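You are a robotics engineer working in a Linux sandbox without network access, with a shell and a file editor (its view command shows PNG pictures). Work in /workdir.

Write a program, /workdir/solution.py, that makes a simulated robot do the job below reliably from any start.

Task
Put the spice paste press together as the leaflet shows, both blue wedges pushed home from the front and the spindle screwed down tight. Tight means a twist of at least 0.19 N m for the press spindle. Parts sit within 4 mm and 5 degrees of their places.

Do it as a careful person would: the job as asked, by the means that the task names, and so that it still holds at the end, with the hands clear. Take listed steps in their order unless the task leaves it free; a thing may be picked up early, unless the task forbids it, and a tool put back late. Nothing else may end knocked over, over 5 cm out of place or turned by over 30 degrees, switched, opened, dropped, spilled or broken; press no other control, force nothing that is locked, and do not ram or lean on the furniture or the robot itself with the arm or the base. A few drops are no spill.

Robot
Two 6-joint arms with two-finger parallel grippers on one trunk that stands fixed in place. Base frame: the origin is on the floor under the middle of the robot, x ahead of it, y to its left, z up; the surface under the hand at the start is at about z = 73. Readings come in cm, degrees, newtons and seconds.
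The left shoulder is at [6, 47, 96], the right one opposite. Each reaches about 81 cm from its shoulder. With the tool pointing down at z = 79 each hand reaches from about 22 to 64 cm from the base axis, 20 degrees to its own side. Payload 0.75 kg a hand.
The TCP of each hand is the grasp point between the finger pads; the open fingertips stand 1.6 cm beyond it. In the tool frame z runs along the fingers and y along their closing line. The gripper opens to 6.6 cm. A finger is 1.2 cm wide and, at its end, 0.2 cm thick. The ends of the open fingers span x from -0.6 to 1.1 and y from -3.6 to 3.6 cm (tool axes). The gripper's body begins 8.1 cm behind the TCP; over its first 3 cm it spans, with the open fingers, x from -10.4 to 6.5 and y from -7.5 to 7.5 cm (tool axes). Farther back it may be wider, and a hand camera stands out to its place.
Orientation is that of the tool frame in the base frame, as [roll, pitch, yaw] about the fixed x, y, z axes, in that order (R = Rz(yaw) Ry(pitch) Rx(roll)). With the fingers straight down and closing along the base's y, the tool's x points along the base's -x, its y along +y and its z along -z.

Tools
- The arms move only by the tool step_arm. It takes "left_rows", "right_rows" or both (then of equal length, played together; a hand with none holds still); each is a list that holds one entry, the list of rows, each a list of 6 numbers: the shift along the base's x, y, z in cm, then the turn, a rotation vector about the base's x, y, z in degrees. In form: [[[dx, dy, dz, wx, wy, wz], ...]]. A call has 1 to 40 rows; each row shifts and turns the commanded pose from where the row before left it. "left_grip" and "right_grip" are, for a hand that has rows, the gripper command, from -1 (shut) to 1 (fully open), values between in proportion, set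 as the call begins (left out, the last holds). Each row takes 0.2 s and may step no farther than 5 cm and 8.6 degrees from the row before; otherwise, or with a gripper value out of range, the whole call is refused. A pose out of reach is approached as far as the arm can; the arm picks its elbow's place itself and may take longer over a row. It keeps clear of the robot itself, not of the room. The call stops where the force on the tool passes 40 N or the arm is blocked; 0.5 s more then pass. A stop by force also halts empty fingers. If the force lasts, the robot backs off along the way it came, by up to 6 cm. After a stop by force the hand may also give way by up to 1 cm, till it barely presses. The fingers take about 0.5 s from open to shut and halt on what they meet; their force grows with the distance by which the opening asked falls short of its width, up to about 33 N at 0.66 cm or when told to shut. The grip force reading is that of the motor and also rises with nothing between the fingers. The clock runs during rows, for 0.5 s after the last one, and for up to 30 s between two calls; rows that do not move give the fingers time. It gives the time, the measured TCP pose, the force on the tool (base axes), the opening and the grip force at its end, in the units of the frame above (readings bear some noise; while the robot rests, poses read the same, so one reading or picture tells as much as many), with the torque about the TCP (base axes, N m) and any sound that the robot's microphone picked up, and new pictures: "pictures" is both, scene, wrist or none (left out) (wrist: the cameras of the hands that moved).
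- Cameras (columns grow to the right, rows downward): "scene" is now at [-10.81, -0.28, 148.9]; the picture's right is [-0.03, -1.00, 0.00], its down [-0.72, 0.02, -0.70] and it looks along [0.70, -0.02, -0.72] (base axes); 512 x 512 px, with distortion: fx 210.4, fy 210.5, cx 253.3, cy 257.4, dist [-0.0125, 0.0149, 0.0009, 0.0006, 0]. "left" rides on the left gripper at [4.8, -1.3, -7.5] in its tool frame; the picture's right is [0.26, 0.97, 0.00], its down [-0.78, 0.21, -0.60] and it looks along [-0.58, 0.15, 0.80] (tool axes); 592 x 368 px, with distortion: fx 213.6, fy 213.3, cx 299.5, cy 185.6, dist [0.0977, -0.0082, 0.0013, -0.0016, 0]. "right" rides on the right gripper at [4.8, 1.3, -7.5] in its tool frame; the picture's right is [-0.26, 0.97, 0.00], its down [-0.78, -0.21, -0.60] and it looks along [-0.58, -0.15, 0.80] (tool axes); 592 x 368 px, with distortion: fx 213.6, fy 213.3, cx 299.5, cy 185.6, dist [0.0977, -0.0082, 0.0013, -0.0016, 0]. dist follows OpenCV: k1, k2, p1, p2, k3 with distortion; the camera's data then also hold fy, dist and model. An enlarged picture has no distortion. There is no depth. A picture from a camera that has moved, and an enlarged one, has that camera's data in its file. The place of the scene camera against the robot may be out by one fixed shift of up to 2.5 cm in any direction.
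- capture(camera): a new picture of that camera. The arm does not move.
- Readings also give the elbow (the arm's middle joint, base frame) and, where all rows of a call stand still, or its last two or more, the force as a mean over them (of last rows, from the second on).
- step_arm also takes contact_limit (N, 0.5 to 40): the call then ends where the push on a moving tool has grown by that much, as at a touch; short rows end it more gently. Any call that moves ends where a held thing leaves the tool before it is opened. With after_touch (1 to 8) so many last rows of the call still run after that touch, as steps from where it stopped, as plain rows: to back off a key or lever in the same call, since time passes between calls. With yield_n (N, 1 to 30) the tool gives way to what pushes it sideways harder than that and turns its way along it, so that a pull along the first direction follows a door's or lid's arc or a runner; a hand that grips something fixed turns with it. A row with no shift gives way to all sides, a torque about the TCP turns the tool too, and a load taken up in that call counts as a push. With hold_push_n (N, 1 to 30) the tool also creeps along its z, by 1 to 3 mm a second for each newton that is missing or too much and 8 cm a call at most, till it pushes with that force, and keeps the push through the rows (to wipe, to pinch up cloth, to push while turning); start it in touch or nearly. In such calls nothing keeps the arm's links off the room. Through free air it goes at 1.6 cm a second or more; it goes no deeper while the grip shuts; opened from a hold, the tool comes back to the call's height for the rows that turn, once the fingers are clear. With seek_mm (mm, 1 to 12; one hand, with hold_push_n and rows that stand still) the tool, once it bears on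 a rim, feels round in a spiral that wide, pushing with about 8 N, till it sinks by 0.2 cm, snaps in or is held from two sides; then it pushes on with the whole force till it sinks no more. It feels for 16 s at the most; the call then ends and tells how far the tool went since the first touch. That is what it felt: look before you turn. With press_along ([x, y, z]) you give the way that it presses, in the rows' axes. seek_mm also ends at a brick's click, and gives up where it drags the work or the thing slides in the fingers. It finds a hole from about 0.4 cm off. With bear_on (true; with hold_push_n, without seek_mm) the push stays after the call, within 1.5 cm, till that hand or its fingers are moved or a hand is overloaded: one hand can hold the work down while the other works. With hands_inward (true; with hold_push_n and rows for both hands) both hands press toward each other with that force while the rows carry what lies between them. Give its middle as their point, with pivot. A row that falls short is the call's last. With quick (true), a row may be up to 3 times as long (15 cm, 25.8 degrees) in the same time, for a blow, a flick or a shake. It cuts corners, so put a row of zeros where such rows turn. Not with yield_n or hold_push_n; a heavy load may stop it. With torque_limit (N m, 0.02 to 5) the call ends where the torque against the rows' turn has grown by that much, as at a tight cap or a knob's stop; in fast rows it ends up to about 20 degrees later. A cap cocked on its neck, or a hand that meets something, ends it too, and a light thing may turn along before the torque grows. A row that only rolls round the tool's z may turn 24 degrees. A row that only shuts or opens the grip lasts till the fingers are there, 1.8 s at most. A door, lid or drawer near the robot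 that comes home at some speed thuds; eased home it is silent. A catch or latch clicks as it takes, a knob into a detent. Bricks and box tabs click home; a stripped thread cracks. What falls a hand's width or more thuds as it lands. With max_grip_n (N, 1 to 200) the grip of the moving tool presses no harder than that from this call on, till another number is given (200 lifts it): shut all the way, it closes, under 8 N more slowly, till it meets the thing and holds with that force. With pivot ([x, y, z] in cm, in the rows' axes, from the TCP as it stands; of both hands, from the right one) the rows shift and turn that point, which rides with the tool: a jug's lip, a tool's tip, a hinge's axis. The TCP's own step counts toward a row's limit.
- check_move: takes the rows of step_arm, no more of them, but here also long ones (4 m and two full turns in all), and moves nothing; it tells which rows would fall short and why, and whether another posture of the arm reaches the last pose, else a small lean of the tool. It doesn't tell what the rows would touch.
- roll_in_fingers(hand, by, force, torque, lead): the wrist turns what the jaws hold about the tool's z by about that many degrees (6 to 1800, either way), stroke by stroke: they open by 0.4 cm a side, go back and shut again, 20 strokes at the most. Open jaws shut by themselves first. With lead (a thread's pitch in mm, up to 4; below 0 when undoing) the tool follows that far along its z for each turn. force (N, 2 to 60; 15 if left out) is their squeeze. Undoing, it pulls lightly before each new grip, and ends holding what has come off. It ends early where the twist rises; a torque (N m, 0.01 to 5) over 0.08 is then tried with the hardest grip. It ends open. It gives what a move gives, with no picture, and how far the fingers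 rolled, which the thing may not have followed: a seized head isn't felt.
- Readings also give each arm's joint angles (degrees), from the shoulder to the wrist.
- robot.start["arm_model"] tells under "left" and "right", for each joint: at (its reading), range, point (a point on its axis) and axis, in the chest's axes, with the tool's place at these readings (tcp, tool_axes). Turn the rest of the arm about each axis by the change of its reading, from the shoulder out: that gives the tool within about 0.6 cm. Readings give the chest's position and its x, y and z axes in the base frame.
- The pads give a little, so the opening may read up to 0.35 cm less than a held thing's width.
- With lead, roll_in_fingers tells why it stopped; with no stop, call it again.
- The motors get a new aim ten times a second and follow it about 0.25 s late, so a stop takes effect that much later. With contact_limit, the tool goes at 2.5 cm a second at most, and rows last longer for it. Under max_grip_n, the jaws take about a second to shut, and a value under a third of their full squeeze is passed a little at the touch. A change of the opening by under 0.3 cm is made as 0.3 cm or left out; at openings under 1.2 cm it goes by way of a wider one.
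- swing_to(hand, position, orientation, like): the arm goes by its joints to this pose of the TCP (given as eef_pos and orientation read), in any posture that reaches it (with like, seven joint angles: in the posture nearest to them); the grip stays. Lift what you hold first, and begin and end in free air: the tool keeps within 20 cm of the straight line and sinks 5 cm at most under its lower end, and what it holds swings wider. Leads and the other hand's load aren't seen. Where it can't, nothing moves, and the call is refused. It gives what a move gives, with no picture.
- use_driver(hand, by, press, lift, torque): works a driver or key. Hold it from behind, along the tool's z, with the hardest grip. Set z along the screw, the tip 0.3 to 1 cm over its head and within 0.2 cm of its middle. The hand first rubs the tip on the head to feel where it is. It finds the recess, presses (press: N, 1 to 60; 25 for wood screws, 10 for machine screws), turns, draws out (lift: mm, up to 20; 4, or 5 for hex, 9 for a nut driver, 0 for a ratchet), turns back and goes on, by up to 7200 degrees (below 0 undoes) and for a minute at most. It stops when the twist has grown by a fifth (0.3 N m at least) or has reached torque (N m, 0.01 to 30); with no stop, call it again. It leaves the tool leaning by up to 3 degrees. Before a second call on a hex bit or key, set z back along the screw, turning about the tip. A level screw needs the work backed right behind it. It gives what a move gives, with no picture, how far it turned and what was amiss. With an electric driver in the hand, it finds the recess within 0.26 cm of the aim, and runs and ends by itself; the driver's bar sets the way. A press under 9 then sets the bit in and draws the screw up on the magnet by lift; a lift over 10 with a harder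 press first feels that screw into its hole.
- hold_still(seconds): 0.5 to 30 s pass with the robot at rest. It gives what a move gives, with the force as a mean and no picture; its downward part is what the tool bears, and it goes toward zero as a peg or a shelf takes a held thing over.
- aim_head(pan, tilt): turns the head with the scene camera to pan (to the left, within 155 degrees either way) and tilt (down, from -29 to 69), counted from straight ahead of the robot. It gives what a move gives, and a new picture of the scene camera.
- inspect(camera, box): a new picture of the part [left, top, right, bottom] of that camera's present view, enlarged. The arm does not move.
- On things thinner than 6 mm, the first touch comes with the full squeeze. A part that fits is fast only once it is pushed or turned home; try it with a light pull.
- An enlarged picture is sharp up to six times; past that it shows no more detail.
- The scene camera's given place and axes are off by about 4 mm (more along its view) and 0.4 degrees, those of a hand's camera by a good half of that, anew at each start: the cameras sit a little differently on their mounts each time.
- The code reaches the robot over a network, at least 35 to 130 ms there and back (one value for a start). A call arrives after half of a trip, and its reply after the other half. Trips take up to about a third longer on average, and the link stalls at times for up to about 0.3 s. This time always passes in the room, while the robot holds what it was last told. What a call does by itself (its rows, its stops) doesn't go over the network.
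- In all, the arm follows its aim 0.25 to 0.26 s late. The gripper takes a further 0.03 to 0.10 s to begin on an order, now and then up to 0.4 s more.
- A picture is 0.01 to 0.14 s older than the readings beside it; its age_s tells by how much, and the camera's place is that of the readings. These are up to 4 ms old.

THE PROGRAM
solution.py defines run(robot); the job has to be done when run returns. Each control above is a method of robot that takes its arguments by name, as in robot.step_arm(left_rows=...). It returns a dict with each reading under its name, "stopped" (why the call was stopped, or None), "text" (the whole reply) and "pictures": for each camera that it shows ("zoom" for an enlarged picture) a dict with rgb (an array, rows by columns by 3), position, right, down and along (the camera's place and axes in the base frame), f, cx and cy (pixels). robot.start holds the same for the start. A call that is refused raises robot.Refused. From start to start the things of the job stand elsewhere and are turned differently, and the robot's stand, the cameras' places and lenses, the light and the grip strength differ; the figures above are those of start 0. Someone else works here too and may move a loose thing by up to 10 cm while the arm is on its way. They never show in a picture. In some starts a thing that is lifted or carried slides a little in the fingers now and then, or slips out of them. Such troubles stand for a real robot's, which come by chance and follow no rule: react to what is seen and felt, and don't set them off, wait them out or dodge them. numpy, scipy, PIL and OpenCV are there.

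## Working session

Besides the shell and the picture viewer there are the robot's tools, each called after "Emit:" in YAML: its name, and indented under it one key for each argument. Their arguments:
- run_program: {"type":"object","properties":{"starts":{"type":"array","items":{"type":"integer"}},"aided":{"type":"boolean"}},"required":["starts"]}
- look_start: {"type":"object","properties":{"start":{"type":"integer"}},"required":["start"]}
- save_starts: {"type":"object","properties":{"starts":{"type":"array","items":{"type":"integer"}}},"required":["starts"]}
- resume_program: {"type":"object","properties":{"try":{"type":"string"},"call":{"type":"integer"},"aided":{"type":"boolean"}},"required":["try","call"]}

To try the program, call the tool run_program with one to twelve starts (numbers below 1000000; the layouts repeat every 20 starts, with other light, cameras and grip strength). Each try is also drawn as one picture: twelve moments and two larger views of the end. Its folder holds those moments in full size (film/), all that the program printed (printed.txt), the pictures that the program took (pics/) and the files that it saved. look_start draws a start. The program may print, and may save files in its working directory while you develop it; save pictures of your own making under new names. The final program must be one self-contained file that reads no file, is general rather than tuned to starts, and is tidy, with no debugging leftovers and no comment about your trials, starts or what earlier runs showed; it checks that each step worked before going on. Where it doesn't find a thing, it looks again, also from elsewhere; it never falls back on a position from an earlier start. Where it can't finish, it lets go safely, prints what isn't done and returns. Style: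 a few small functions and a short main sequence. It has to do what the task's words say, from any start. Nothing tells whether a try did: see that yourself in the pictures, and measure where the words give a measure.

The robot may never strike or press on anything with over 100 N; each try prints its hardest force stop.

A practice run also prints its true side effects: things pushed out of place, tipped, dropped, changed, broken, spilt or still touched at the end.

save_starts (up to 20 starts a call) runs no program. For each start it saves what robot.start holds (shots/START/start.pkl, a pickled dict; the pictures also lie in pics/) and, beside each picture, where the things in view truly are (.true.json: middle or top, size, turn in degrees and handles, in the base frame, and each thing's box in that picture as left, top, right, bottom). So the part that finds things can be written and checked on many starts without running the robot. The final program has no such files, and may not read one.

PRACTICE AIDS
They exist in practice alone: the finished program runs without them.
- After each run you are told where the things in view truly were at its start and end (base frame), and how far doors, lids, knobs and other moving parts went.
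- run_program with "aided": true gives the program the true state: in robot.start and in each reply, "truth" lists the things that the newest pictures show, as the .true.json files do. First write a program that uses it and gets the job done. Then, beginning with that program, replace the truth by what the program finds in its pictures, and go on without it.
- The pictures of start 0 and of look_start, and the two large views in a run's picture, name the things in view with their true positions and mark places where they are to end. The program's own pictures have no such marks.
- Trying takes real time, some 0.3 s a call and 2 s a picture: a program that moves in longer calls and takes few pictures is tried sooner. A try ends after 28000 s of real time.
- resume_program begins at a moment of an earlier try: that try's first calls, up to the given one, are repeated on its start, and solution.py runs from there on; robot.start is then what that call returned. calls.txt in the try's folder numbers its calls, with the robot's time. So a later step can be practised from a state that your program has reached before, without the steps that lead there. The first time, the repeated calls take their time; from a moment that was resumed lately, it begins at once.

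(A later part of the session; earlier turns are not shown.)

```bash
cd /workdir; ls; wc -l src/*.py; cat src/g_job.py
```

```text
dev
pics
runs
shots
solution.py
src
start0
  236 src/a_geom.py
  195 src/b_models.py
  271 src/c_see.py
  162 src/d_arm.py
  284 src/e_cell.py
  164 src/f_plan.py
  582 src/g_job.py
 1894 total


# ---------------------------------------------------------------- the steps

WORKPLACE = at(34, 2.5, TABLE)                          # where both arms reach the press from above
MEETING = at(46, 0, TABLE + 18)                         # where one hand passes a part to the other
STEADY = 10                                             # degrees that the joints keep from their limits at a seat
WEDGED = 3.55                                           # the fingers' opening around a wedge that is home, and its post
KNOB = at(z=5.4)                                        # where the spindle is held to turn it
PITCH, DOWN = 0.3, -0.7                                 # of the spindle's thread, and its end's height on the beam when down
STROKE = 125                                            # degrees of the wrist's roll, either way
TIGHT = 0.55                                            # N m as read: the twist asked for, the joint's friction and a margin


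def approach(cell, arm, thing, G, width):
    """Brings the open fingers around the thing, looking three times on the way."""
    cell.grip({arm: width + 2.2})
    travel(cell, arm, thing.world @ G @ at(z=-FAR))
    for back in (NEAR, 0, None):
        if agreement(cell.look(arm)[1], cell.riders(thing)) < GOOD - 0.1 * (back is None) and not cell.holder(thing):
            raise Lost(f"the {thing.name} is not where it was")
        if back is not None:
            cell.reach({arm: thing.world @ G @ at(z=-back)}, within=0.15 + 0.05 * back)


def withdraw(cell, arms):
    """Eases the hands, opens the fingers and draws the hands back along them until they are clear."""
    cell.ease(arms)
    cell.grip({arm: arm.width + 1.3 for arm in arms})
    cell.reach({arm: arm.hand.world @ at(z=-1.0) for arm in arms}, within=1, tries=1)
    goals = {}
    for arm in arms:
        poses = [arm.hand.world @ at(z=-back) for back in range(4, 13, 2)]
        goals[arm] = max(poses, key=lambda T: min(room(cell, arm, T), 2) + min(arm.slack(T), 0))
    cell.reach(goals, within=1, tries=2)


def plan_drag(cell, arms, goal):
    """The farthest pose toward the goal that the arms can slide the base to in one grip, and their plans."""
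    base = cell.base
    way = step_between(base.world, goal)

    def plan(arm, end):
        """A grip on the post at the arm's side; one that closes along the way is the firmer."""
        holds = [(G, width) for G, width in base.holds if G[1, 3] * arm.shoulder[1] > 0]
        firm = [(G, width) for G, width in holds if abs(G[:3, 1] @ unit(way[:3])) > 0.7]
        stations = [base.world, end]
        return choose_grip(cell, base, firm, [arm], [stations]) or choose_grip(cell, base, holds, [arm], [stations])

    for share in (1, 0.8, 0.6, 0.4):
        end = stepped(base.world, share * way)
        plans = [plan(arm, end) for arm in arms]
        if all(plans):
            return end, plans
    raise Failed("no way was found to hold the base")


def drag(cell, arms, goal):
    """Slides the base toward the goal, each of the arms holding the post on its side."""
    base, holds = cell.base, {}
    make_room(cell)
    goal, plans = plan_drag(cell, arms, goal)
    for arm, G, width, _ in plans:
        approach(cell, arm, base, G, width)
        holds[arm] = G
    cell.grip({arm: 0 for arm in arms})
    try:
        for _ in range(4):
            if any(abs(arm.width + 0.1 - width) > 0.5 for arm, _, width, _ in plans):
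                raise Lost("the fingers do not hold the base")
            with suppress(Lost):
                cell.move({arm: goal @ G for arm, G in holds.items()}, pace=0.6, touching=True, lift=0.4)
            DEBUG and note("slid", [(step_between(goal @ G, arm.hand.world), arm.width, cell.robot.force(arm)) for arm, G in holds.items()])
            if all(distance(arm.hand.world, goal @ G) < 1.6 for arm, G in holds.items()):
                break
    finally:
        posts = np.array([apply(arm.hand.world @ inv(G), (0, G[1, 3], 0)) for arm, G in holds.items()])
        across = posts[0] - posts[-1] if len(arms) > 1 else base.world[:3, 1]
        turn = rot(z=np.degrees(np.arctan2(-across[0], across[1])))
        base.put(at(*posts.mean(0)[:2], TABLE) @ turn @ at(y=-np.mean([G[1, 3] for G in holds.values()])))
        withdraw(cell, arms)
    if agreement(cell.locate(base, spread(1, 1, 0, 0, 0, 5))) < GOOD:
        raise Lost("the base did not follow the hands")
    DEBUG and note("  base off", step_between(goal, base.world))


def slide_base(cell, goal):
    """Slides the base to the goal: to and fro with both hands, and sideways, clear of the boards, with one."""
    for _ in range(5):
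        way = step_between(cell.base.world, goal)
        if abs(way[1]) > 1.8 and cell.base.world[0, 3] < WORKPLACE[0, 3] + 3:
            arm = max(cell.arms, key=lambda arm: arm.shoulder[1] * way[1])
            drag(cell, [arm], at(y=way[1] + 0.6 * np.sign(way[1])) @ cell.base.world)
        elif abs(way[0]) > 2 or abs(way[5]) > 8:
            drag(cell, cell.arms, at(y=-way[1] * (abs(way[1]) > 1.8)) @ goal)
    if distance(cell.base.world, goal) > 4:
        raise Failed("the base could not be moved")


def bring_near(cell):
    if distance(cell.base.world, WORKPLACE) > 4:
        slide_base(cell, WORKPLACE)


def in_hand(arm, T):
    """The tool's pose that puts its load at T."""
    return T @ inv(arm.held.world) @ arm.hand.world


def reaches(arm, poses):
    """Whether the arm can hold its load in all the poses."""
    return all(arm.slack(in_hand(arm, T)) > 0 for T in poses)


def ways(part, start, stations):
    return [[T, at(z=LIFT) @ T, *stations] for T in (start @ rot(z=turn) for turn in part.turns)]


def take(cell, part, plan):
    """Closes a hand on the part as planned."""
    arm, G, width, way = plan
    part.put(way[0], part.parent)
    approach(cell, arm, part, G, width)
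    short = part.shape.distance(apply(G, [(PAD, 0, z) for z in np.linspace(0, TIPS, 4)])).min()
    if short > 0.1:                                     # it lies flat, so the fingertips go down to what it lies on
        cell.grip({arm: width + 1.1})
        cell.move({arm: part.world @ G @ at(z=short + 0.55)}, pace=0.4, touching=True)
    cell.grip({arm: 0})
    DEBUG and note("closed", arm.width, width)
    if abs(arm.width + 0.1 - width) > 0.4:
        raise Lost(f"the fingers missed the {part.name}")
    arm.held, arm.grasp.local = part, np.eye(4)
    part.put(part.world, arm.grasp)
    part.local = at(y=-(part.local @ G)[1, 3]) @ part.local     # the fingers have centred it
    part.held_roughly, part.doubt = not any(G is own for own, _ in part.holds), AT_REST


def pick(cell, part, plan):
    """Takes the part up as planned. Gives the arm."""
    arm, part.origin = plan[0], plan[3][0]
    make_room(cell, arm)
    try:
        take(cell, part, plan)
    except Lost:
        part.doubt = ASKEW
        raise
    cell.reach({arm: at(z=LIFT) @ arm.hand.world}, within=1, tries=2, pace=1.5)
    cell.look(arm)
    return arm


def release(cell, arm, T, host=None):
    arm.held.put(T, host)
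    arm.held = None
    withdraw(cell, [arm])


def set_down(cell, arm, spot):
    part = arm.held
    travel(cell, arm, in_hand(arm, at(z=3) @ spot))
    cell.look(arm)
    cell.reach({arm: in_hand(arm, at(z=0.7) @ spot)}, pace=1.5)
    cell.move({arm: in_hand(arm, at(z=-0.5) @ spot)}, pace=0.5, touching=True)
    cell.look(arm)
    if distance(part.world, spot) > 2:
        raise Lost(f"the {part.name} could not be set down")
    release(cell, arm, stepped(spot, step_between(spot, part.world) * (1, 1, 0, 0, 0, 1)))


def put_aside(cell, arm):
    """Sets the load down on the nearest free spot that the hand can bring it to, or where it came from."""
    def ease_of(spot):
        T = in_hand(arm, at(z=0.5) @ spot)
        return min(arm.slack(T), 0) + min(room(cell, arm, T), 0.3)

    set_down(cell, arm, max([*free_spots(cell, arm.held), arm.held.origin], key=ease_of))


def plan_mount(cell, part, start, arms):
    """How to hold the part, from a pose that it starts in, all the way to its seat; None if there is no way."""
    return choose_grip(cell, part, part.holds, arms, ways(part, start, part.stations()), STEADY)


def hand_over(cell, giver, meeting):
    """Holds the load out to the other hand, which takes it in a grip that suits its seat. Gives that arm."""
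    part, taker = giver.held, next(arm for arm in cell.arms if arm is not giver)
    travel(cell, giver, in_hand(giver, meeting))
    cell.look(giver)
    plan = plan_mount(cell, part, part.world, [taker])
    if not plan:
        raise Lost(f"the other hand cannot take the {part.name}")
    take(cell, part, plan)
    giver.held = None
    withdraw(cell, [giver])
    make_room(cell, taker)
    cell.look(taker)
    return taker


def slide_clear(cell, part):
    """Presses the shut fingertips on a part and slides it to a better place."""
    arm = nearest_arm(cell, part.world[:3, 3])
    column = apply(part.world, part.shape.solids[0].corners.mean(0)) + np.arange(0, 8, 0.1)[:, None] * Z
    top, shift = column[part.shape.contains(apply(inv(part.world), column))][-1], way_clear(cell, arm, part)
    make_room(cell, arm)
    cell.grip({arm: 0})
    start, _ = from_above(cell, arm, [top + 1.5 * Z, top + 1.5 * Z + shift], rot(y=180) @ at(-PAD, 0, -TIPS))
    travel(cell, arm, at(z=2) @ start)
    cell.look(arm)
    cell.reach({arm: start})
    DEBUG and note("slide", part.name, top, shift, arm.joints)
    try:
        cell.move({arm: at(z=-1.4) @ start}, pace=0.6, touching=True)
        DEBUG and note("  ", step_between(start, arm.hand.world), cell.robot.force(arm))
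        cell.step({arm: [STILL] * 15 + [[*shift / 25, 0, 0, 0]] * 25}, hold_push_n=3, press_along=[0, 0, -1])
        DEBUG and note("  ", step_between(start, arm.hand.world), cell.robot.force(arm))
    finally:
        arm.forget_command()
        part.put(at(*shift) @ part.world)
        cell.forget(part)
        cell.move({arm: at(z=4) @ arm.hand.world}, touching=True)


def fetch(cell, part):
    """Gets the part into a hand, in a grip that suits its seat: at once if it can be, else after
    setting it down elsewhere, else from the other hand. Gives the arm."""
    def plan_move(holds, arms, goals):
        return choose_grip(cell, part, holds, arms, [way for T in goals for way in ways(part, part.world, [T])])

    plan = plan_mount(cell, part, part.world, cell.arms)
    if plan:
        return pick(cell, part, plan)
    for spot in free_spots(cell, part) if part.stands_alone else ():
        plan = plan_move(part.rough_holds, cell.arms, [spot])
        if plan and plan_mount(cell, part, spot, cell.arms):
            set_down(cell, pick(cell, part, plan), spot)
            return fetch(cell, part)
    holds = passing_holds(cell.arms[0], part)
    for lean, arm in itertools.product((45, 65, 85), sorted(cell.arms, key=lambda arm: norm(arm.shoulder - part.world[:3, 3]))):
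        toward_other = MEETING @ rot(x=lean * np.sign(arm.shoulder[1]))
        meetings = [toward_other @ rot(z=yaw) @ at(*-part.shape.middle) for yaw in (0, 90, 180, 270)]
        plan = plan_move(holds, [arm], meetings)
        if plan:
            return hand_over(cell, pick(cell, part, plan), plan[3][-1])
    slide_clear(cell, part)
    raise Lost(f"no way was found to hold the {part.name} where it was")


def offset(part, target):
    """How far the corners of the part's front are from the target pose: along the way that it comes from,
    and the most across."""
    corners = part.shape.corners
    moved = apply(inv(target) @ part.world, corners) - corners
    front = moved[corners @ part.way_out < (corners @ part.way_out).min() + 0.5]
    out = front @ part.way_out
    return out, norm(front - out[:, None] * part.way_out).max()


def align(cell, arm, local, within, tries):
    """Holds the load at a pose that is given from its seat, looking and correcting until it is there."""
    part = arm.held
    for _ in range(tries):
        cell.reach({arm: in_hand(arm, part.goal() @ local)}, within=0.1 + 0.5 * within, tries=3, pace=1.5)
        cell.look(arm, (part.goal() @ local)[:3, 3])
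        out, off = offset(part, part.goal() @ local)
        DEBUG and note("  align %s: out %.2f off %.2f" % (local[:3, 3], out.max(), off), twist(inv(part.goal() @ local) @ part.world))
        if max(off, *abs(out)) > 1.5:
            raise Lost(f"the {part.name} cannot be brought to its place")
        if off < within and abs(out).max() < within + 0.2:
            break


def push(cell, arm, G, poses):
    """Leads the load, held by G, toward poses that are given from its seat, one after the other.
    Gives how far out it is seen to be then."""
    part = arm.held
    for local in poses:
        cell.move({arm: part.goal() @ local @ G}, pace=0.4, touching=True)
    cell.look(arm, part.goal()[:3, 3], PIVOTED)
    DEBUG and note("  push %s: out %.2f off %.2f" % (local[:3, 3], offset(part, part.goal())[0].max(), offset(part, part.goal())[1]), twist(inv(part.goal()) @ part.world), cell.robot.force(arm))
    return offset(part, part.goal())[0].max()


def push_home(cell, arm, out):
    """Pushes the load along its guides in short steps; where it sticks, eases off and leans it another way."""
    part = arm.held
    G = inv(part.world) @ arm.hand.world
    for lean in (0, 0), (0.3, 0.3), (-0.3, -0.3), (0.3, -0.3), (-0.3, 0.3):
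        aside = at(*np.insert(lean, abs(part.way_out).argmax(), 0))
        back, before = [out + 0.5] if any(lean) else [], np.inf
        while out < before - 0.35:
            before, out = out, push(cell, arm, G, [aside @ at(*gap * part.way_out) for gap in (*back, out - 1.0)])
            back = []
            if out < part.leeway:
                return True
    return False


def present(cell, arm, hover):
    """Carries the load to a little above the pose, given from its seat, in which it meets its guides."""
    part = arm.held
    rises = np.arange(2.0, 13)
    tight = [rise for rise in rises if room(cell, arm, in_hand(arm, part.goal() @ at(z=rise) @ hover)) < 1.6]
    top = max(tight, default=rises[0] - 1) + 1
    travel(cell, arm, in_hand(arm, part.goal() @ at(z=top) @ hover))
    cell.look(arm, (part.goal() @ at(z=top) @ hover)[:3, 3])
    for rise in np.linspace(top, 1.2, int(top / 5) + 2)[:-1]:
        align(cell, arm, at(z=rise) @ hover, 0.35, 3)
    align(cell, arm, at(z=0.9) @ hover, 0.25, 2)


def insert(cell, arm):
    """Sets the load into its guides, trying again where it meets their rim, and pushes it home."""
    part = arm.held
    hover, *steps = part.lead_in((inv(part.world) @ arm.hand.world)[:3, 3])
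    present(cell, arm, hover)
    try:
        for attempt in range(10):
            aside = at(*0.02 * attempt * apply(rot(z=140 * attempt), Y))
            align(cell, arm, aside @ hover, 0.12, 3)
            out = push(cell, arm, inv(part.world) @ arm.hand.world, [aside @ step for step in steps])
            if out < part.entry - 0.25 and push_home(cell, arm, out):
                DEBUG and print(f"{part.name[:5]}:{attempt + 1}", end=" ")
                return
            back_out(cell, arm)
            cell.look(arm, part.goal()[:3, 3], PIVOTED)
            if not reaches(arm, part.stations()):
                break
        raise Lost(f"the {part.name} did not go in")
    except Lost:
        back_out(cell, arm)
        raise


def back_out(cell, arm):
    """Draws the load straight out of its guides."""
    part = arm.held
    way = part.goal(part.entry + 0.7 + part.leeway)[:3, 3] - part.goal(offset(part, part.goal())[0].min())[:3, 3]
    cell.move({arm: at(*way) @ arm.hand.world}, pace=1.0, touching=True)


def pinch_home(cell, wedge):
    """Closes the fingers on the wedge's head and the back of its post, which drives it home. Gives the arm."""
    grips = [wedge.seat @ G for G, _ in tool_poses([((-1.1, 0, 1.25), X, WEDGED)], TIPS) if tilt_of(G) > 140]
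    arm, G = easiest(itertools.product(cell.arms, grips), cell.base.world)
    DEBUG and note("pinch", arm_text(arm, G, 0, [cell.base.world]))
    make_room(cell, arm)
    approach(cell, arm, cell.base, G, OPEN)
    cell.grip({arm: 0})
    width = arm.width
    DEBUG and print("pinch", width, end=" ")
    withdraw(cell, [arm])
    if abs(width - WEDGED) > 0.2:
        raise Lost("the wedge is not home")
    return arm


def check_seat(cell, arm, part):
    """Makes sure that the part, now let go, is seen on its seat."""
    pictures, found = cell.look(arm, part.goal()[:3, 3])
    seated, local = agreement(found, [part]), part.local
    DEBUG and note("  seat %.2f" % seated, twist(inv(part.goal()) @ part.world))
    if seated < GOOD:
        free = agreement(best_fit(pictures, [part], cell.things + cell.robot_bodies(), part, ASKEW))
        DEBUG and print("  seat %.2f free %.2f" % (seated, free), twist(inv(part.goal()) @ part.world))
        if free < GOOD or distance(part.world, part.goal()) > 0.35:
            part.put(part.world)
            raise Lost(f"the {part.name} is not on its seat")
        part.local = local


def mount(cell, part):
    """Brings the part to its seat, going on from wherever an earlier attempt has left it."""
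    arm = cell.holder(part)
    if arm and (part.held_roughly or not reaches(arm, part.stations())):
        put_aside(cell, arm)
        arm = None
    if part not in cell.things:
        search(cell, part)
    if part.parent is not part.host:
        if not arm:
            bring_near(cell)
            arm = fetch(cell, part)
        DEBUG and checkpoint(cell, "picked " + part.name)
        insert(cell, arm)
        release(cell, arm, part.goal(), part.host)
    if isinstance(part, Wedge):
        arm = pinch_home(cell, part)
    if arm:
        check_seat(cell, arm, part)


def turn_down(cell, arm):
    """Turns the held knob through one stroke, by single degrees where it resists. Gives whether it has come tight."""
    width, slow = arm.width, 0
    for _ in range(100):
        if slow:
            cell.roll(arm, 1, 1)
            DEBUG and note("   feel %.1f %.2f %.2f" % (arm.joints[5], arm.torque, arm.width))
            if arm.torque > TIGHT or arm.width > width + 0.2:
                return True
        elif arm.joints[5] < STROKE - 10:
            try:
                cell.roll(arm, min(60, STROKE - arm.joints[5]), 4, torque_limit=0.2)
            except Lost:
                slow = 8
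        else:
            break
        slow = max(slow - 1, 3 * (arm.torque > TIGHT / 2))
    return False


def tighten(cell, spindle):
    """Screws the spindle down, stroke by stroke, until it resists with well over the twist asked for."""
    def wound_back(arm):
        """The grip on the knob that leaves the wrist the most to turn."""
        grips = [KNOB @ rot(z=turn + 90) @ rot(y=180) for turn in spindle.turns]
        return min(grips, key=lambda G: abs(arm.joints_for(spindle.world @ G)[5] + STROKE))

    bring_near(cell)
    arm, G = easiest([(arm, wound_back(arm)) for arm in cell.arms], spindle.world)
    make_room(cell, arm)
    approach(cell, arm, spindle, G, OPEN)
    for _ in range(15):
        cell.ease([arm])
        cell.grip({arm: 0})
        if not 3.8 < arm.width < 4.9:
            raise Lost("the fingers missed the knob")
        start = arm.joints[5]
        tight = turn_down(cell, arm)
        turned = arm.joints[5] - start
        spindle.seat = spindle.local = spindle.local @ pose(-Z * PITCH * turned / 360, -Z * turned)
        DEBUG and note("stroke", round(turned), arm.width, arm.torque, twist(spindle.seat))
        if tight:
            break
        cell.ease([arm])
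        cell.grip({arm: OPEN})
        cell.roll(arm, arm.joints_for(spindle.world @ wound_back(arm))[5] - arm.joints[5], 8)
        cell.look(arm, spindle.world[:3, 3])
        cell.reach({arm: spindle.world @ wound_back(arm)})
    withdraw(cell, [arm])
    cell.look(arm, spindle.world[:3, 3])
    DEBUG and print("tight", tight, "%.2f %.2f" % (spindle.seat[2, 3], spindle.local[2, 3]), end=" ")
    if not tight or spindle.local[2, 3] > DOWN + 0.35:
        raise Lost("the spindle is not down tight")


def peek(cell, place, away):
    """A picture of the place from the nearer hand's camera, from so far above it."""
    arm = nearest_arm(cell, place)
    make_room(cell, arm)
    cell.grip({arm: OPEN})
    travel(cell, arm, *from_above(cell, arm, [place], at(z=away) @ rot(y=194) @ at(*-arm.camera.local[:3, 3])))
    picture = cell.look(arm)[0][0]
    picture.camera = Body("camera", local=arm.camera.world)
    return picture


def search(cell, part):
    """Finds a part however it lies: the scene camera suggests places, and a hand looks at each from nearby.
    In doubt, the part is taken not to have turned over."""
    def possible(T):
        inner = apply(T, [solid.corners.mean(0) for solid in part.shape.solids])
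        if inner[0, 0] > cell.back or gaps_to(inner, [other for other in cell.parts if other in cell.things]).min() < 0:
            return False
        return len(cell.riders(part)) > 1 or at_rest(part.shape, T, [cell.table, *cell.things])

    def poses(pictures, places, count):
        seen = cell.sightings(part, pictures, places, part.rests(), TUMBLED, count)
        return [(score - 0.1 * (tilt_of(T) > 135), T) for score, T in seen if possible(T)]

    make_room(cell)
    scene, places = cell.overview(24), np.unique(np.vstack([cell.places(cell.boards), cell.places(cell.things)]), axis=0)
    ranked = sorted(poses([scene], places, 40), key=lambda s: 0.006 * norm(s[1][:2, 3] - part.world[:2, 3]) - s[0])
    score, best = 1.03, None
    for place in distinct([apply(T, part.shape.middle) for _, T in ranked], lambda a, b: norm(a - b) > 5, 4):
        near = np.vstack([places[norm(places[:, :2] - place[:2]) < 5] + Z * rise for rise in (0, 0.6, 1.2, 1.8)])
        DEBUG and CANDS.clear()
        seen = poses([scene, peek(cell, place, 14 + 0.7 * part.shape.size)], near, 20)
        score, best = max([(score, best), *seen], key=lambda s: s[0])
        DEBUG and searched(cell, part, place)
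        if score > 1.22:
            break
    if best is None:
        raise Lost(f"the {part.name} was not found")
    part.doubt = ASKEW
    cell.settle(part, best)


def retreat(cell):
    """Parks the hands, with what they still hold."""
    for arm in cell.arms:
        dropped = arm.held and arm.width < 0.1
        if dropped:
            cell.forget(arm.held)
            arm.held = None
        if dropped or (not arm.held and room(cell, arm, arm.hand.world) < 2):
            withdraw(cell, [arm])
    make_room(cell)


def recover(cell):
    """Takes the hands out of the way and looks where everything is."""
    retreat(cell)
    cell.review()
    for part in cell.parts if not any(arm.held for arm in cell.arms) else ():
        if part not in cell.things and not part.parent:
            with suppress(Lost):
                search(cell, part)


def persist(cell, step, *arguments):
    """Does a step; where it goes wrong, looks again and starts it anew."""
    for attempt in range(6):
        try:
            if attempt:
                recover(cell)
            return step(cell, *arguments)
        except Lost as trouble:
            print("Looking again:", trouble)
            DEBUG and checkpoint(cell, "lost", False)
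    raise Failed("it went wrong again and again")


def look_around(cell):
    """Parks the hands, calibrates their cameras and surveys the table, with the head turned if need be."""
    for pan in (0, 15, -15):
        with suppress(Lost):
            make_room(cell)
            for arm in cell.arms:
                cell.calibrate(arm)
            return cell.survey(pan)
    raise Failed("the press and the boards were not found")


def find_the_rest(cell):
    """Searches from nearby for the parts that the survey has missed."""
    for part in cell.parts:
        if part not in cell.things:
            search(cell, part)
    for stand in cell.stands:
        cell.leave_stand(stand)


def put_back(cell):
    """Slides the press back to where it stood; the job does not hang on that."""
    try:
        persist(cell, slide_base, cell.home)
    except Failed as trouble:
        print(f"The press is not back where it stood: {trouble}.")
        recover(cell)


def let_go(cell):
    """Sets down whatever the hands hold, and parks them."""
    for arm in cell.arms:
        if arm.held:
            put_aside(cell, arm)
    retreat(cell)


def run(robot):
    cell = Cell(robot)
    *_, right_wedge, left_wedge, spindle = cell.parts
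    to_do = [("find the parts", find_the_rest),
             *((f"fit the {part.name}", mount, part) for part in cell.parts),
             ("screw the spindle down tight", tighten, spindle),
             ("slide the press back", put_back),
             *(("press the wedge home again", mount, wedge) for wedge in (right_wedge, left_wedge))]
    try:
        look_around(cell)
        while to_do:
            persist(cell, *to_do[0][1:])
            DEBUG and checkpoint(cell, to_do[0][0])
            to_do.pop(0)
        print("The press is put together.")
    except Failed as trouble:
        print(f"Giving up: {trouble}. Not done:", "; ".join(step[0] for step in to_do))
    try:
        persist(cell, let_go)
    except Failed:
        print("The hands could not be parked.")
```

```bash
cd /workdir; cat src/f_plan.py; cat /tmp/v5.py; cat /tmp/v6.py; cat dev/dryall.sh
```

```text
# ---------------------------------------------------------------- choosing grips and routes

FAR, NEAR = 8.0, 3.0                                    # how far from a grip the hand stops to look
LIFT = 4.5


def grip_cost(cell, arm, thing, G, width, stations, spare, limit):
    """How awkward it is to hold the thing by G at all the stations; infinite where it is beyond the limit."""
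    tools = [T @ G for T in stations] + [stations[0] @ G @ at(z=-FAR)]
    leans = [180 - tilt_of(T) for T in tools]
    cost = 0.02 * np.mean(leans) if max(leans) < 72 else np.inf
    slack = np.inf
    for k, T in enumerate(tools):
        own = arm.slack(T) if cost < limit else -1
        slack = min(slack, own)
        if cost + 0.1 * max(0, 14 - slack) >= limit or own < spare * (2 <= k < len(stations)):
            return np.inf
    cost += 0.1 * max(0, 14 - slack)
    riders = cell.riders(thing)
    around = clearance(arm.shapes(thing.world @ G, width + 1.2), riders)
    if around < 0.05:
        return np.inf
    cost += 1.5 * max(0, 0.55 - around)
    others = [body for body in cell.limits + cell.things if body not in riders]
    gap = min(clearance(arm.shapes(T, width + 1.2), others) for T in tools)
    gap = min(gap, clearance(arm.shapes(thing.world @ G, width), [body for body in riders if body is not thing]) - 0.35)
    giver = [body for other in cell.arms if other.held is thing for body in (other.hand, *other.fingers)]
    gap = min(gap, *(clearance(arm.shapes(T, width + 2.2), giver) - 0.3 for T in (tools[0], tools[-1])))
    return cost + 2 * max(0, 1.2 - gap) if gap > 0.15 else np.inf


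def choose_grip(cell, thing, holds, arms, ways, spare=0):
    """The easiest arm, grip and way, out of ways that each list the poses the thing has to be held in;
    None where there is none. From the third pose on, the joints have so many degrees to spare."""
    best = np.inf, None
    options = sorted(holds, key=lambda g: -tilt_of(thing.world @ g[0]))
    for (G, width), arm, way in itertools.product(options, arms, ways):
        cost = grip_cost(cell, arm, thing, G, width, way, spare, best[0])
        if cost < best[0]:
            best = cost, (arm, G, width, way)
    DEBUG and best[1] and note("grip", thing.name, arm_text(*best[1]), "cost %.2f" % best[0])
    return best[1]


def passing_holds(arm, part):
    """The holds that leave another hand room to take the part from above."""
    takers = [arm.shapes(rot(z=turn) @ G, width + 2.2)[1:] for G, width in part.holds if tilt_of(G) > 179 for turn in part.turns]

    def leaves_room(G, width):
        giver = [Body("giver", shape, T) for shape, T in arm.shapes(G, width)[1:]]
        return any(clearance(taker, giver) > 0.6 for taker in takers)

    return [hold for hold in part.rough_holds if leaves_room(*hold)]


def easiest(options, T):
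    """Out of pairs of an arm and a grip from pose T, the steepest one that is well within reach."""
    def ease_of(arm, G):
        return min(16, *(arm.slack(T @ G @ at(z=-back)) for back in (0, FAR))) + 0.1 * tilt_of(T @ G)

    return max(options, key=lambda option: ease_of(*option))


def nearest_arm(cell, place):
    return min(cell.arms, key=lambda arm: norm(arm.shoulder - place))


def from_above(cell, arm, places, local):
    """Tool poses, given by one from an upright frame at each place. The frame is turned, and tipped toward
    the shoulder, as far as reach and room ask."""
    def ease_of(poses):
        return min(min(arm.slack(T), 6) + 6 * min(room(cell, arm, T), 1) for T in poses)

    across = np.cross(Z, unit((arm.shoulder - places[0]) * (1, 1, 0)))
    return max(([at(*place) @ rot(*across * tip) @ rot(z=yaw) @ local for place in places]
                for tip in (0, 12, 25, 40) for yaw in range(0, 360, 45)), key=ease_of)


def way_clear(cell, arm, part):
    """A shift that slides the part, without running into anything, to where it has room and is within reach."""
    lowest = apply(part.world, part.shape.corners)[:, 2].min()
    others = [body for body in cell.things + cell.limits
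              if body is not part and apply(body.world, body.shape.corners)[:, 2].max() > lowest + 0.5]

    def worth(shift):
        gaps = [clearance([(part.shape, at(*share * shift + 0.35 * Z) @ part.world)], others) for share in np.linspace(0, 1, 21)]
        end = apply(part.world, part.shape.middle) + shift
        barred = min(gaps) < min(gaps[0], 0.3) - 0.2 or abs(end[1]) > FIELD[1][1] - 2
        around = gaps_to(apply(part.world, part.shape.probes) + shift, others).mean()
        return around - 10 * barred - 0.05 * norm(shift) - 0.2 * max(0, norm((end - arm.shoulder)[:2]) - 52)

    directions = [apply(rot(z=yaw_of(part.world) + angle), X) for angle in range(0, 360, 30)]
    return max((length * direction for length in (4, 7, 10) for direction in directions), key=worth)


def free_spots(cell, part):
    """Poses in which the part could stand on the bare table, the nearest first."""
    others = [t for t in cell.things if t is not part]
    spots = [at(x, y, TABLE) @ rot(z=yaw) for x in (34, 40, 48) for y in (-34, -26, -4, 4, 30, 38) for yaw in (0, 90)]
    spots = [T for T in spots if clearance([(part.shape, T)], others) > 2.5]
    return sorted(spots, key=lambda T: norm(T[:2, 3] - part.world[:2, 3]) + 0.1 * abs(yaw_of(T)))


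def raised(arm, T):
    """The pose, and ever higher ones: partly back along the fingers, as much nearer to the shoulder
    as the reach needs, or nearer still."""
    up, inward = Z - 0.5 * T[:3, 2] * (1, 1, 0), unit((arm.shoulder - T[:3, 3]) * (1, 1, 0))
    above = [T]
    for rise in range(4, 25, 4):
        poses = [at(*up * rise + inward * pull) @ T for pull in range(0, rise + 1, 2)]
        above.append(next((P for P in poses if arm.slack(P) > 3), poses[-1]))
    return [P for P in above + [at(*inward * 8) @ P for P in above] if P is T or arm.slack(P) > -4]


def room(cell, arm, T):
    """The gap between the hand, with its load, and everything else, if the tool were at T."""
    shapes = arm.shapes(T, arm.width)
    if arm.held:
        shapes.append((arm.held.shape, T @ inv(arm.hand.world) @ arm.held.world))
    return clearance(shapes, cell.obstacles(arm))


def route(cell, arm, goal):
    """The lowest way to the goal that keeps clear of everything, as poses to swing through."""
    start = arm.hand.world
    ends = room(cell, arm, start), room(cell, arm, goal)
    above = raised(arm, start), raised(arm, goal)

    def clear(A, B, share):
        first, last = arm.joints_for(A), arm.joints_for(B)
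        path = np.linspace(first, last, int(max(distance(A, B) / 2.5, abs(last - first).max() / 10)) + 2)
        for T in map(arm.pose_at, path[1:]):
            needed = min(2.5, *(min(gap, 1.6) - 0.4 + 0.15 * norm(T[:2, 3] - end[:2, 3])
                                for gap, end in zip(ends, (start, goal))))
            if room(cell, arm, T) < min(needed, share * needed):
                return False
        return True

    @cache
    def leads_off(end, k, share):
        return clear(above[end][0], above[end][k], share)

    pairs = sorted(np.ndindex(*map(len, above)), key=lambda pair: (max(pair), sum(pair)))
    for share, (up, down) in itertools.product((1, 0.5), pairs):
        if leads_off(0, up, share) and leads_off(1, down, share) and clear(above[0][up], above[1][down], share):
            return [above[0][up], above[1][down], goal][up == 0:3 - (down == 0)]
    raise Lost(f"the {arm.side} hand found no clear way")


def travel(cell, arm, goal):
    for T in route(cell, arm, goal):
        cell.reach({arm: T}, within=1.0, tries=3, straight=False, pace=3.0 if arm.held else 4.5)
        if distance(arm.hand.world, T) > 3:
            raise Lost(f"the {arm.side} hand did not get where it was sent")


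def make_room(cell, working=None):
    """Parks the arms, except the working one, beside the table's front corners."""
    for arm in cell.arms:
        goal = at(24, np.sign(arm.shoulder[1]) * 44, 104) @ rot(y=180)
        if arm is not working and distance(arm.hand.world, goal) > 5:
            travel(cell, arm, goal)
exec(open('/tmp/v.py').read().split('for x,y in')[0])
for a in cell.arms: a.errors=a.errors*0
for lim in (170,173):
  LIMITS[0,5],LIMITS[1,5]=-lim,lim
  for y in (-3.5,2.4,7.5):
    row=[]
    for x in (29,30,31,32,33):
      ok=''
      for yaw in (-4,0,4):
        cell.base.put(at(x,y,TABLE)@rot(z=yaw)); end=at(45,y,TABLE); good=True
        for arm in cell.arms:
            holds=[(G,w) for G,w in cell.base.holds if G[1,3]*arm.shoulder[1]>0 and 55<180-tilt_of(G)<72]
            good=good and bool(choose_grip(cell,cell.base,holds,[arm],[[cell.base.world,end]]))
        ok+='#' if good else '.'
      row.append(f'{x}:{ok}')
    print(lim,y,*row)
exec(open('/workdir/dev/replay.py').read())
note=lambda *a,**k:None
Cell.log=lambda *a:None
for run in sys.argv[1:]:
    calls=pickle.load(open(f'/workdir/runs/{run}/calls.pkl','rb'))[0]
    cell=surveyed(run)
    cp=pickle.load(open(sorted(glob.glob(f'/workdir/runs/{run}/cp*.pkl'))[0],'rb'))
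    k0=[k for k,n,a,r in calls if n=='aim_head'][0]; rd=reading(run,k0)
    st={**rd,**cp['start']}; 
    tr=[t for t in calls[0][3]['truth'] if 'base' in t['name']]
    true=cell.base.world[:2,3]-tr[0]['centre'][:2]; est=[]; est2=[]; ag=[]
    for i,arm in enumerate(cell.arms):
        arm.shoulder=np.add(rd['chest position'],cp['start']['arm_model'][arm.side]['point'][1]); arm.read(rd); arm.learnt_at=arm.joints; arm.camera.local=cp['poses'][-4+3*i][0]
    for arm in cell.arms:
        f=sorted(glob.glob(f'/workdir/runs/{run}/pics/*_{arm.side}.png'),key=lambda f:int(os.path.basename(f).split('_')[0]))[1]
        cell.from_hand=lambda a:Picture(loadpic(f),a.camera)
        try: _,found=cell.look(arm); ag.append(round(float(agreement(found)),2))
        except Lost as e: ag.append('LOST')
        T=at(34,2.5,85)@rot(y=180); est.append((arm.pose_at(arm.inverse(T))-T)[:2,3]); est2.append(arm.errors[12:14])
    late=np.mean([a[0][12:14] for a in cp['arms']],0)
    print('R',run,'true',true,'reach',np.mean(est,0),'shift',np.mean(est2,0),'late',late,ag,flush=True)
cd /workdir; mkdir -p /tmp/pl; (for r in 035_start2{0,1,2,3,4,5,6,7,8,9} 036_start3{0,1,2,3,4,5,6,7,8,9}; do echo $r; done) | xargs -P2 -I{} sh -c 'OMP_NUM_THREADS=1 python3 dev/dry.py {} > /tmp/pl/{}.txt 2>&1'; for f in /tmp/pl/03[56]*; do echo $(basename $f) $(tail -n +2 $f | cut -c1-330); done
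```

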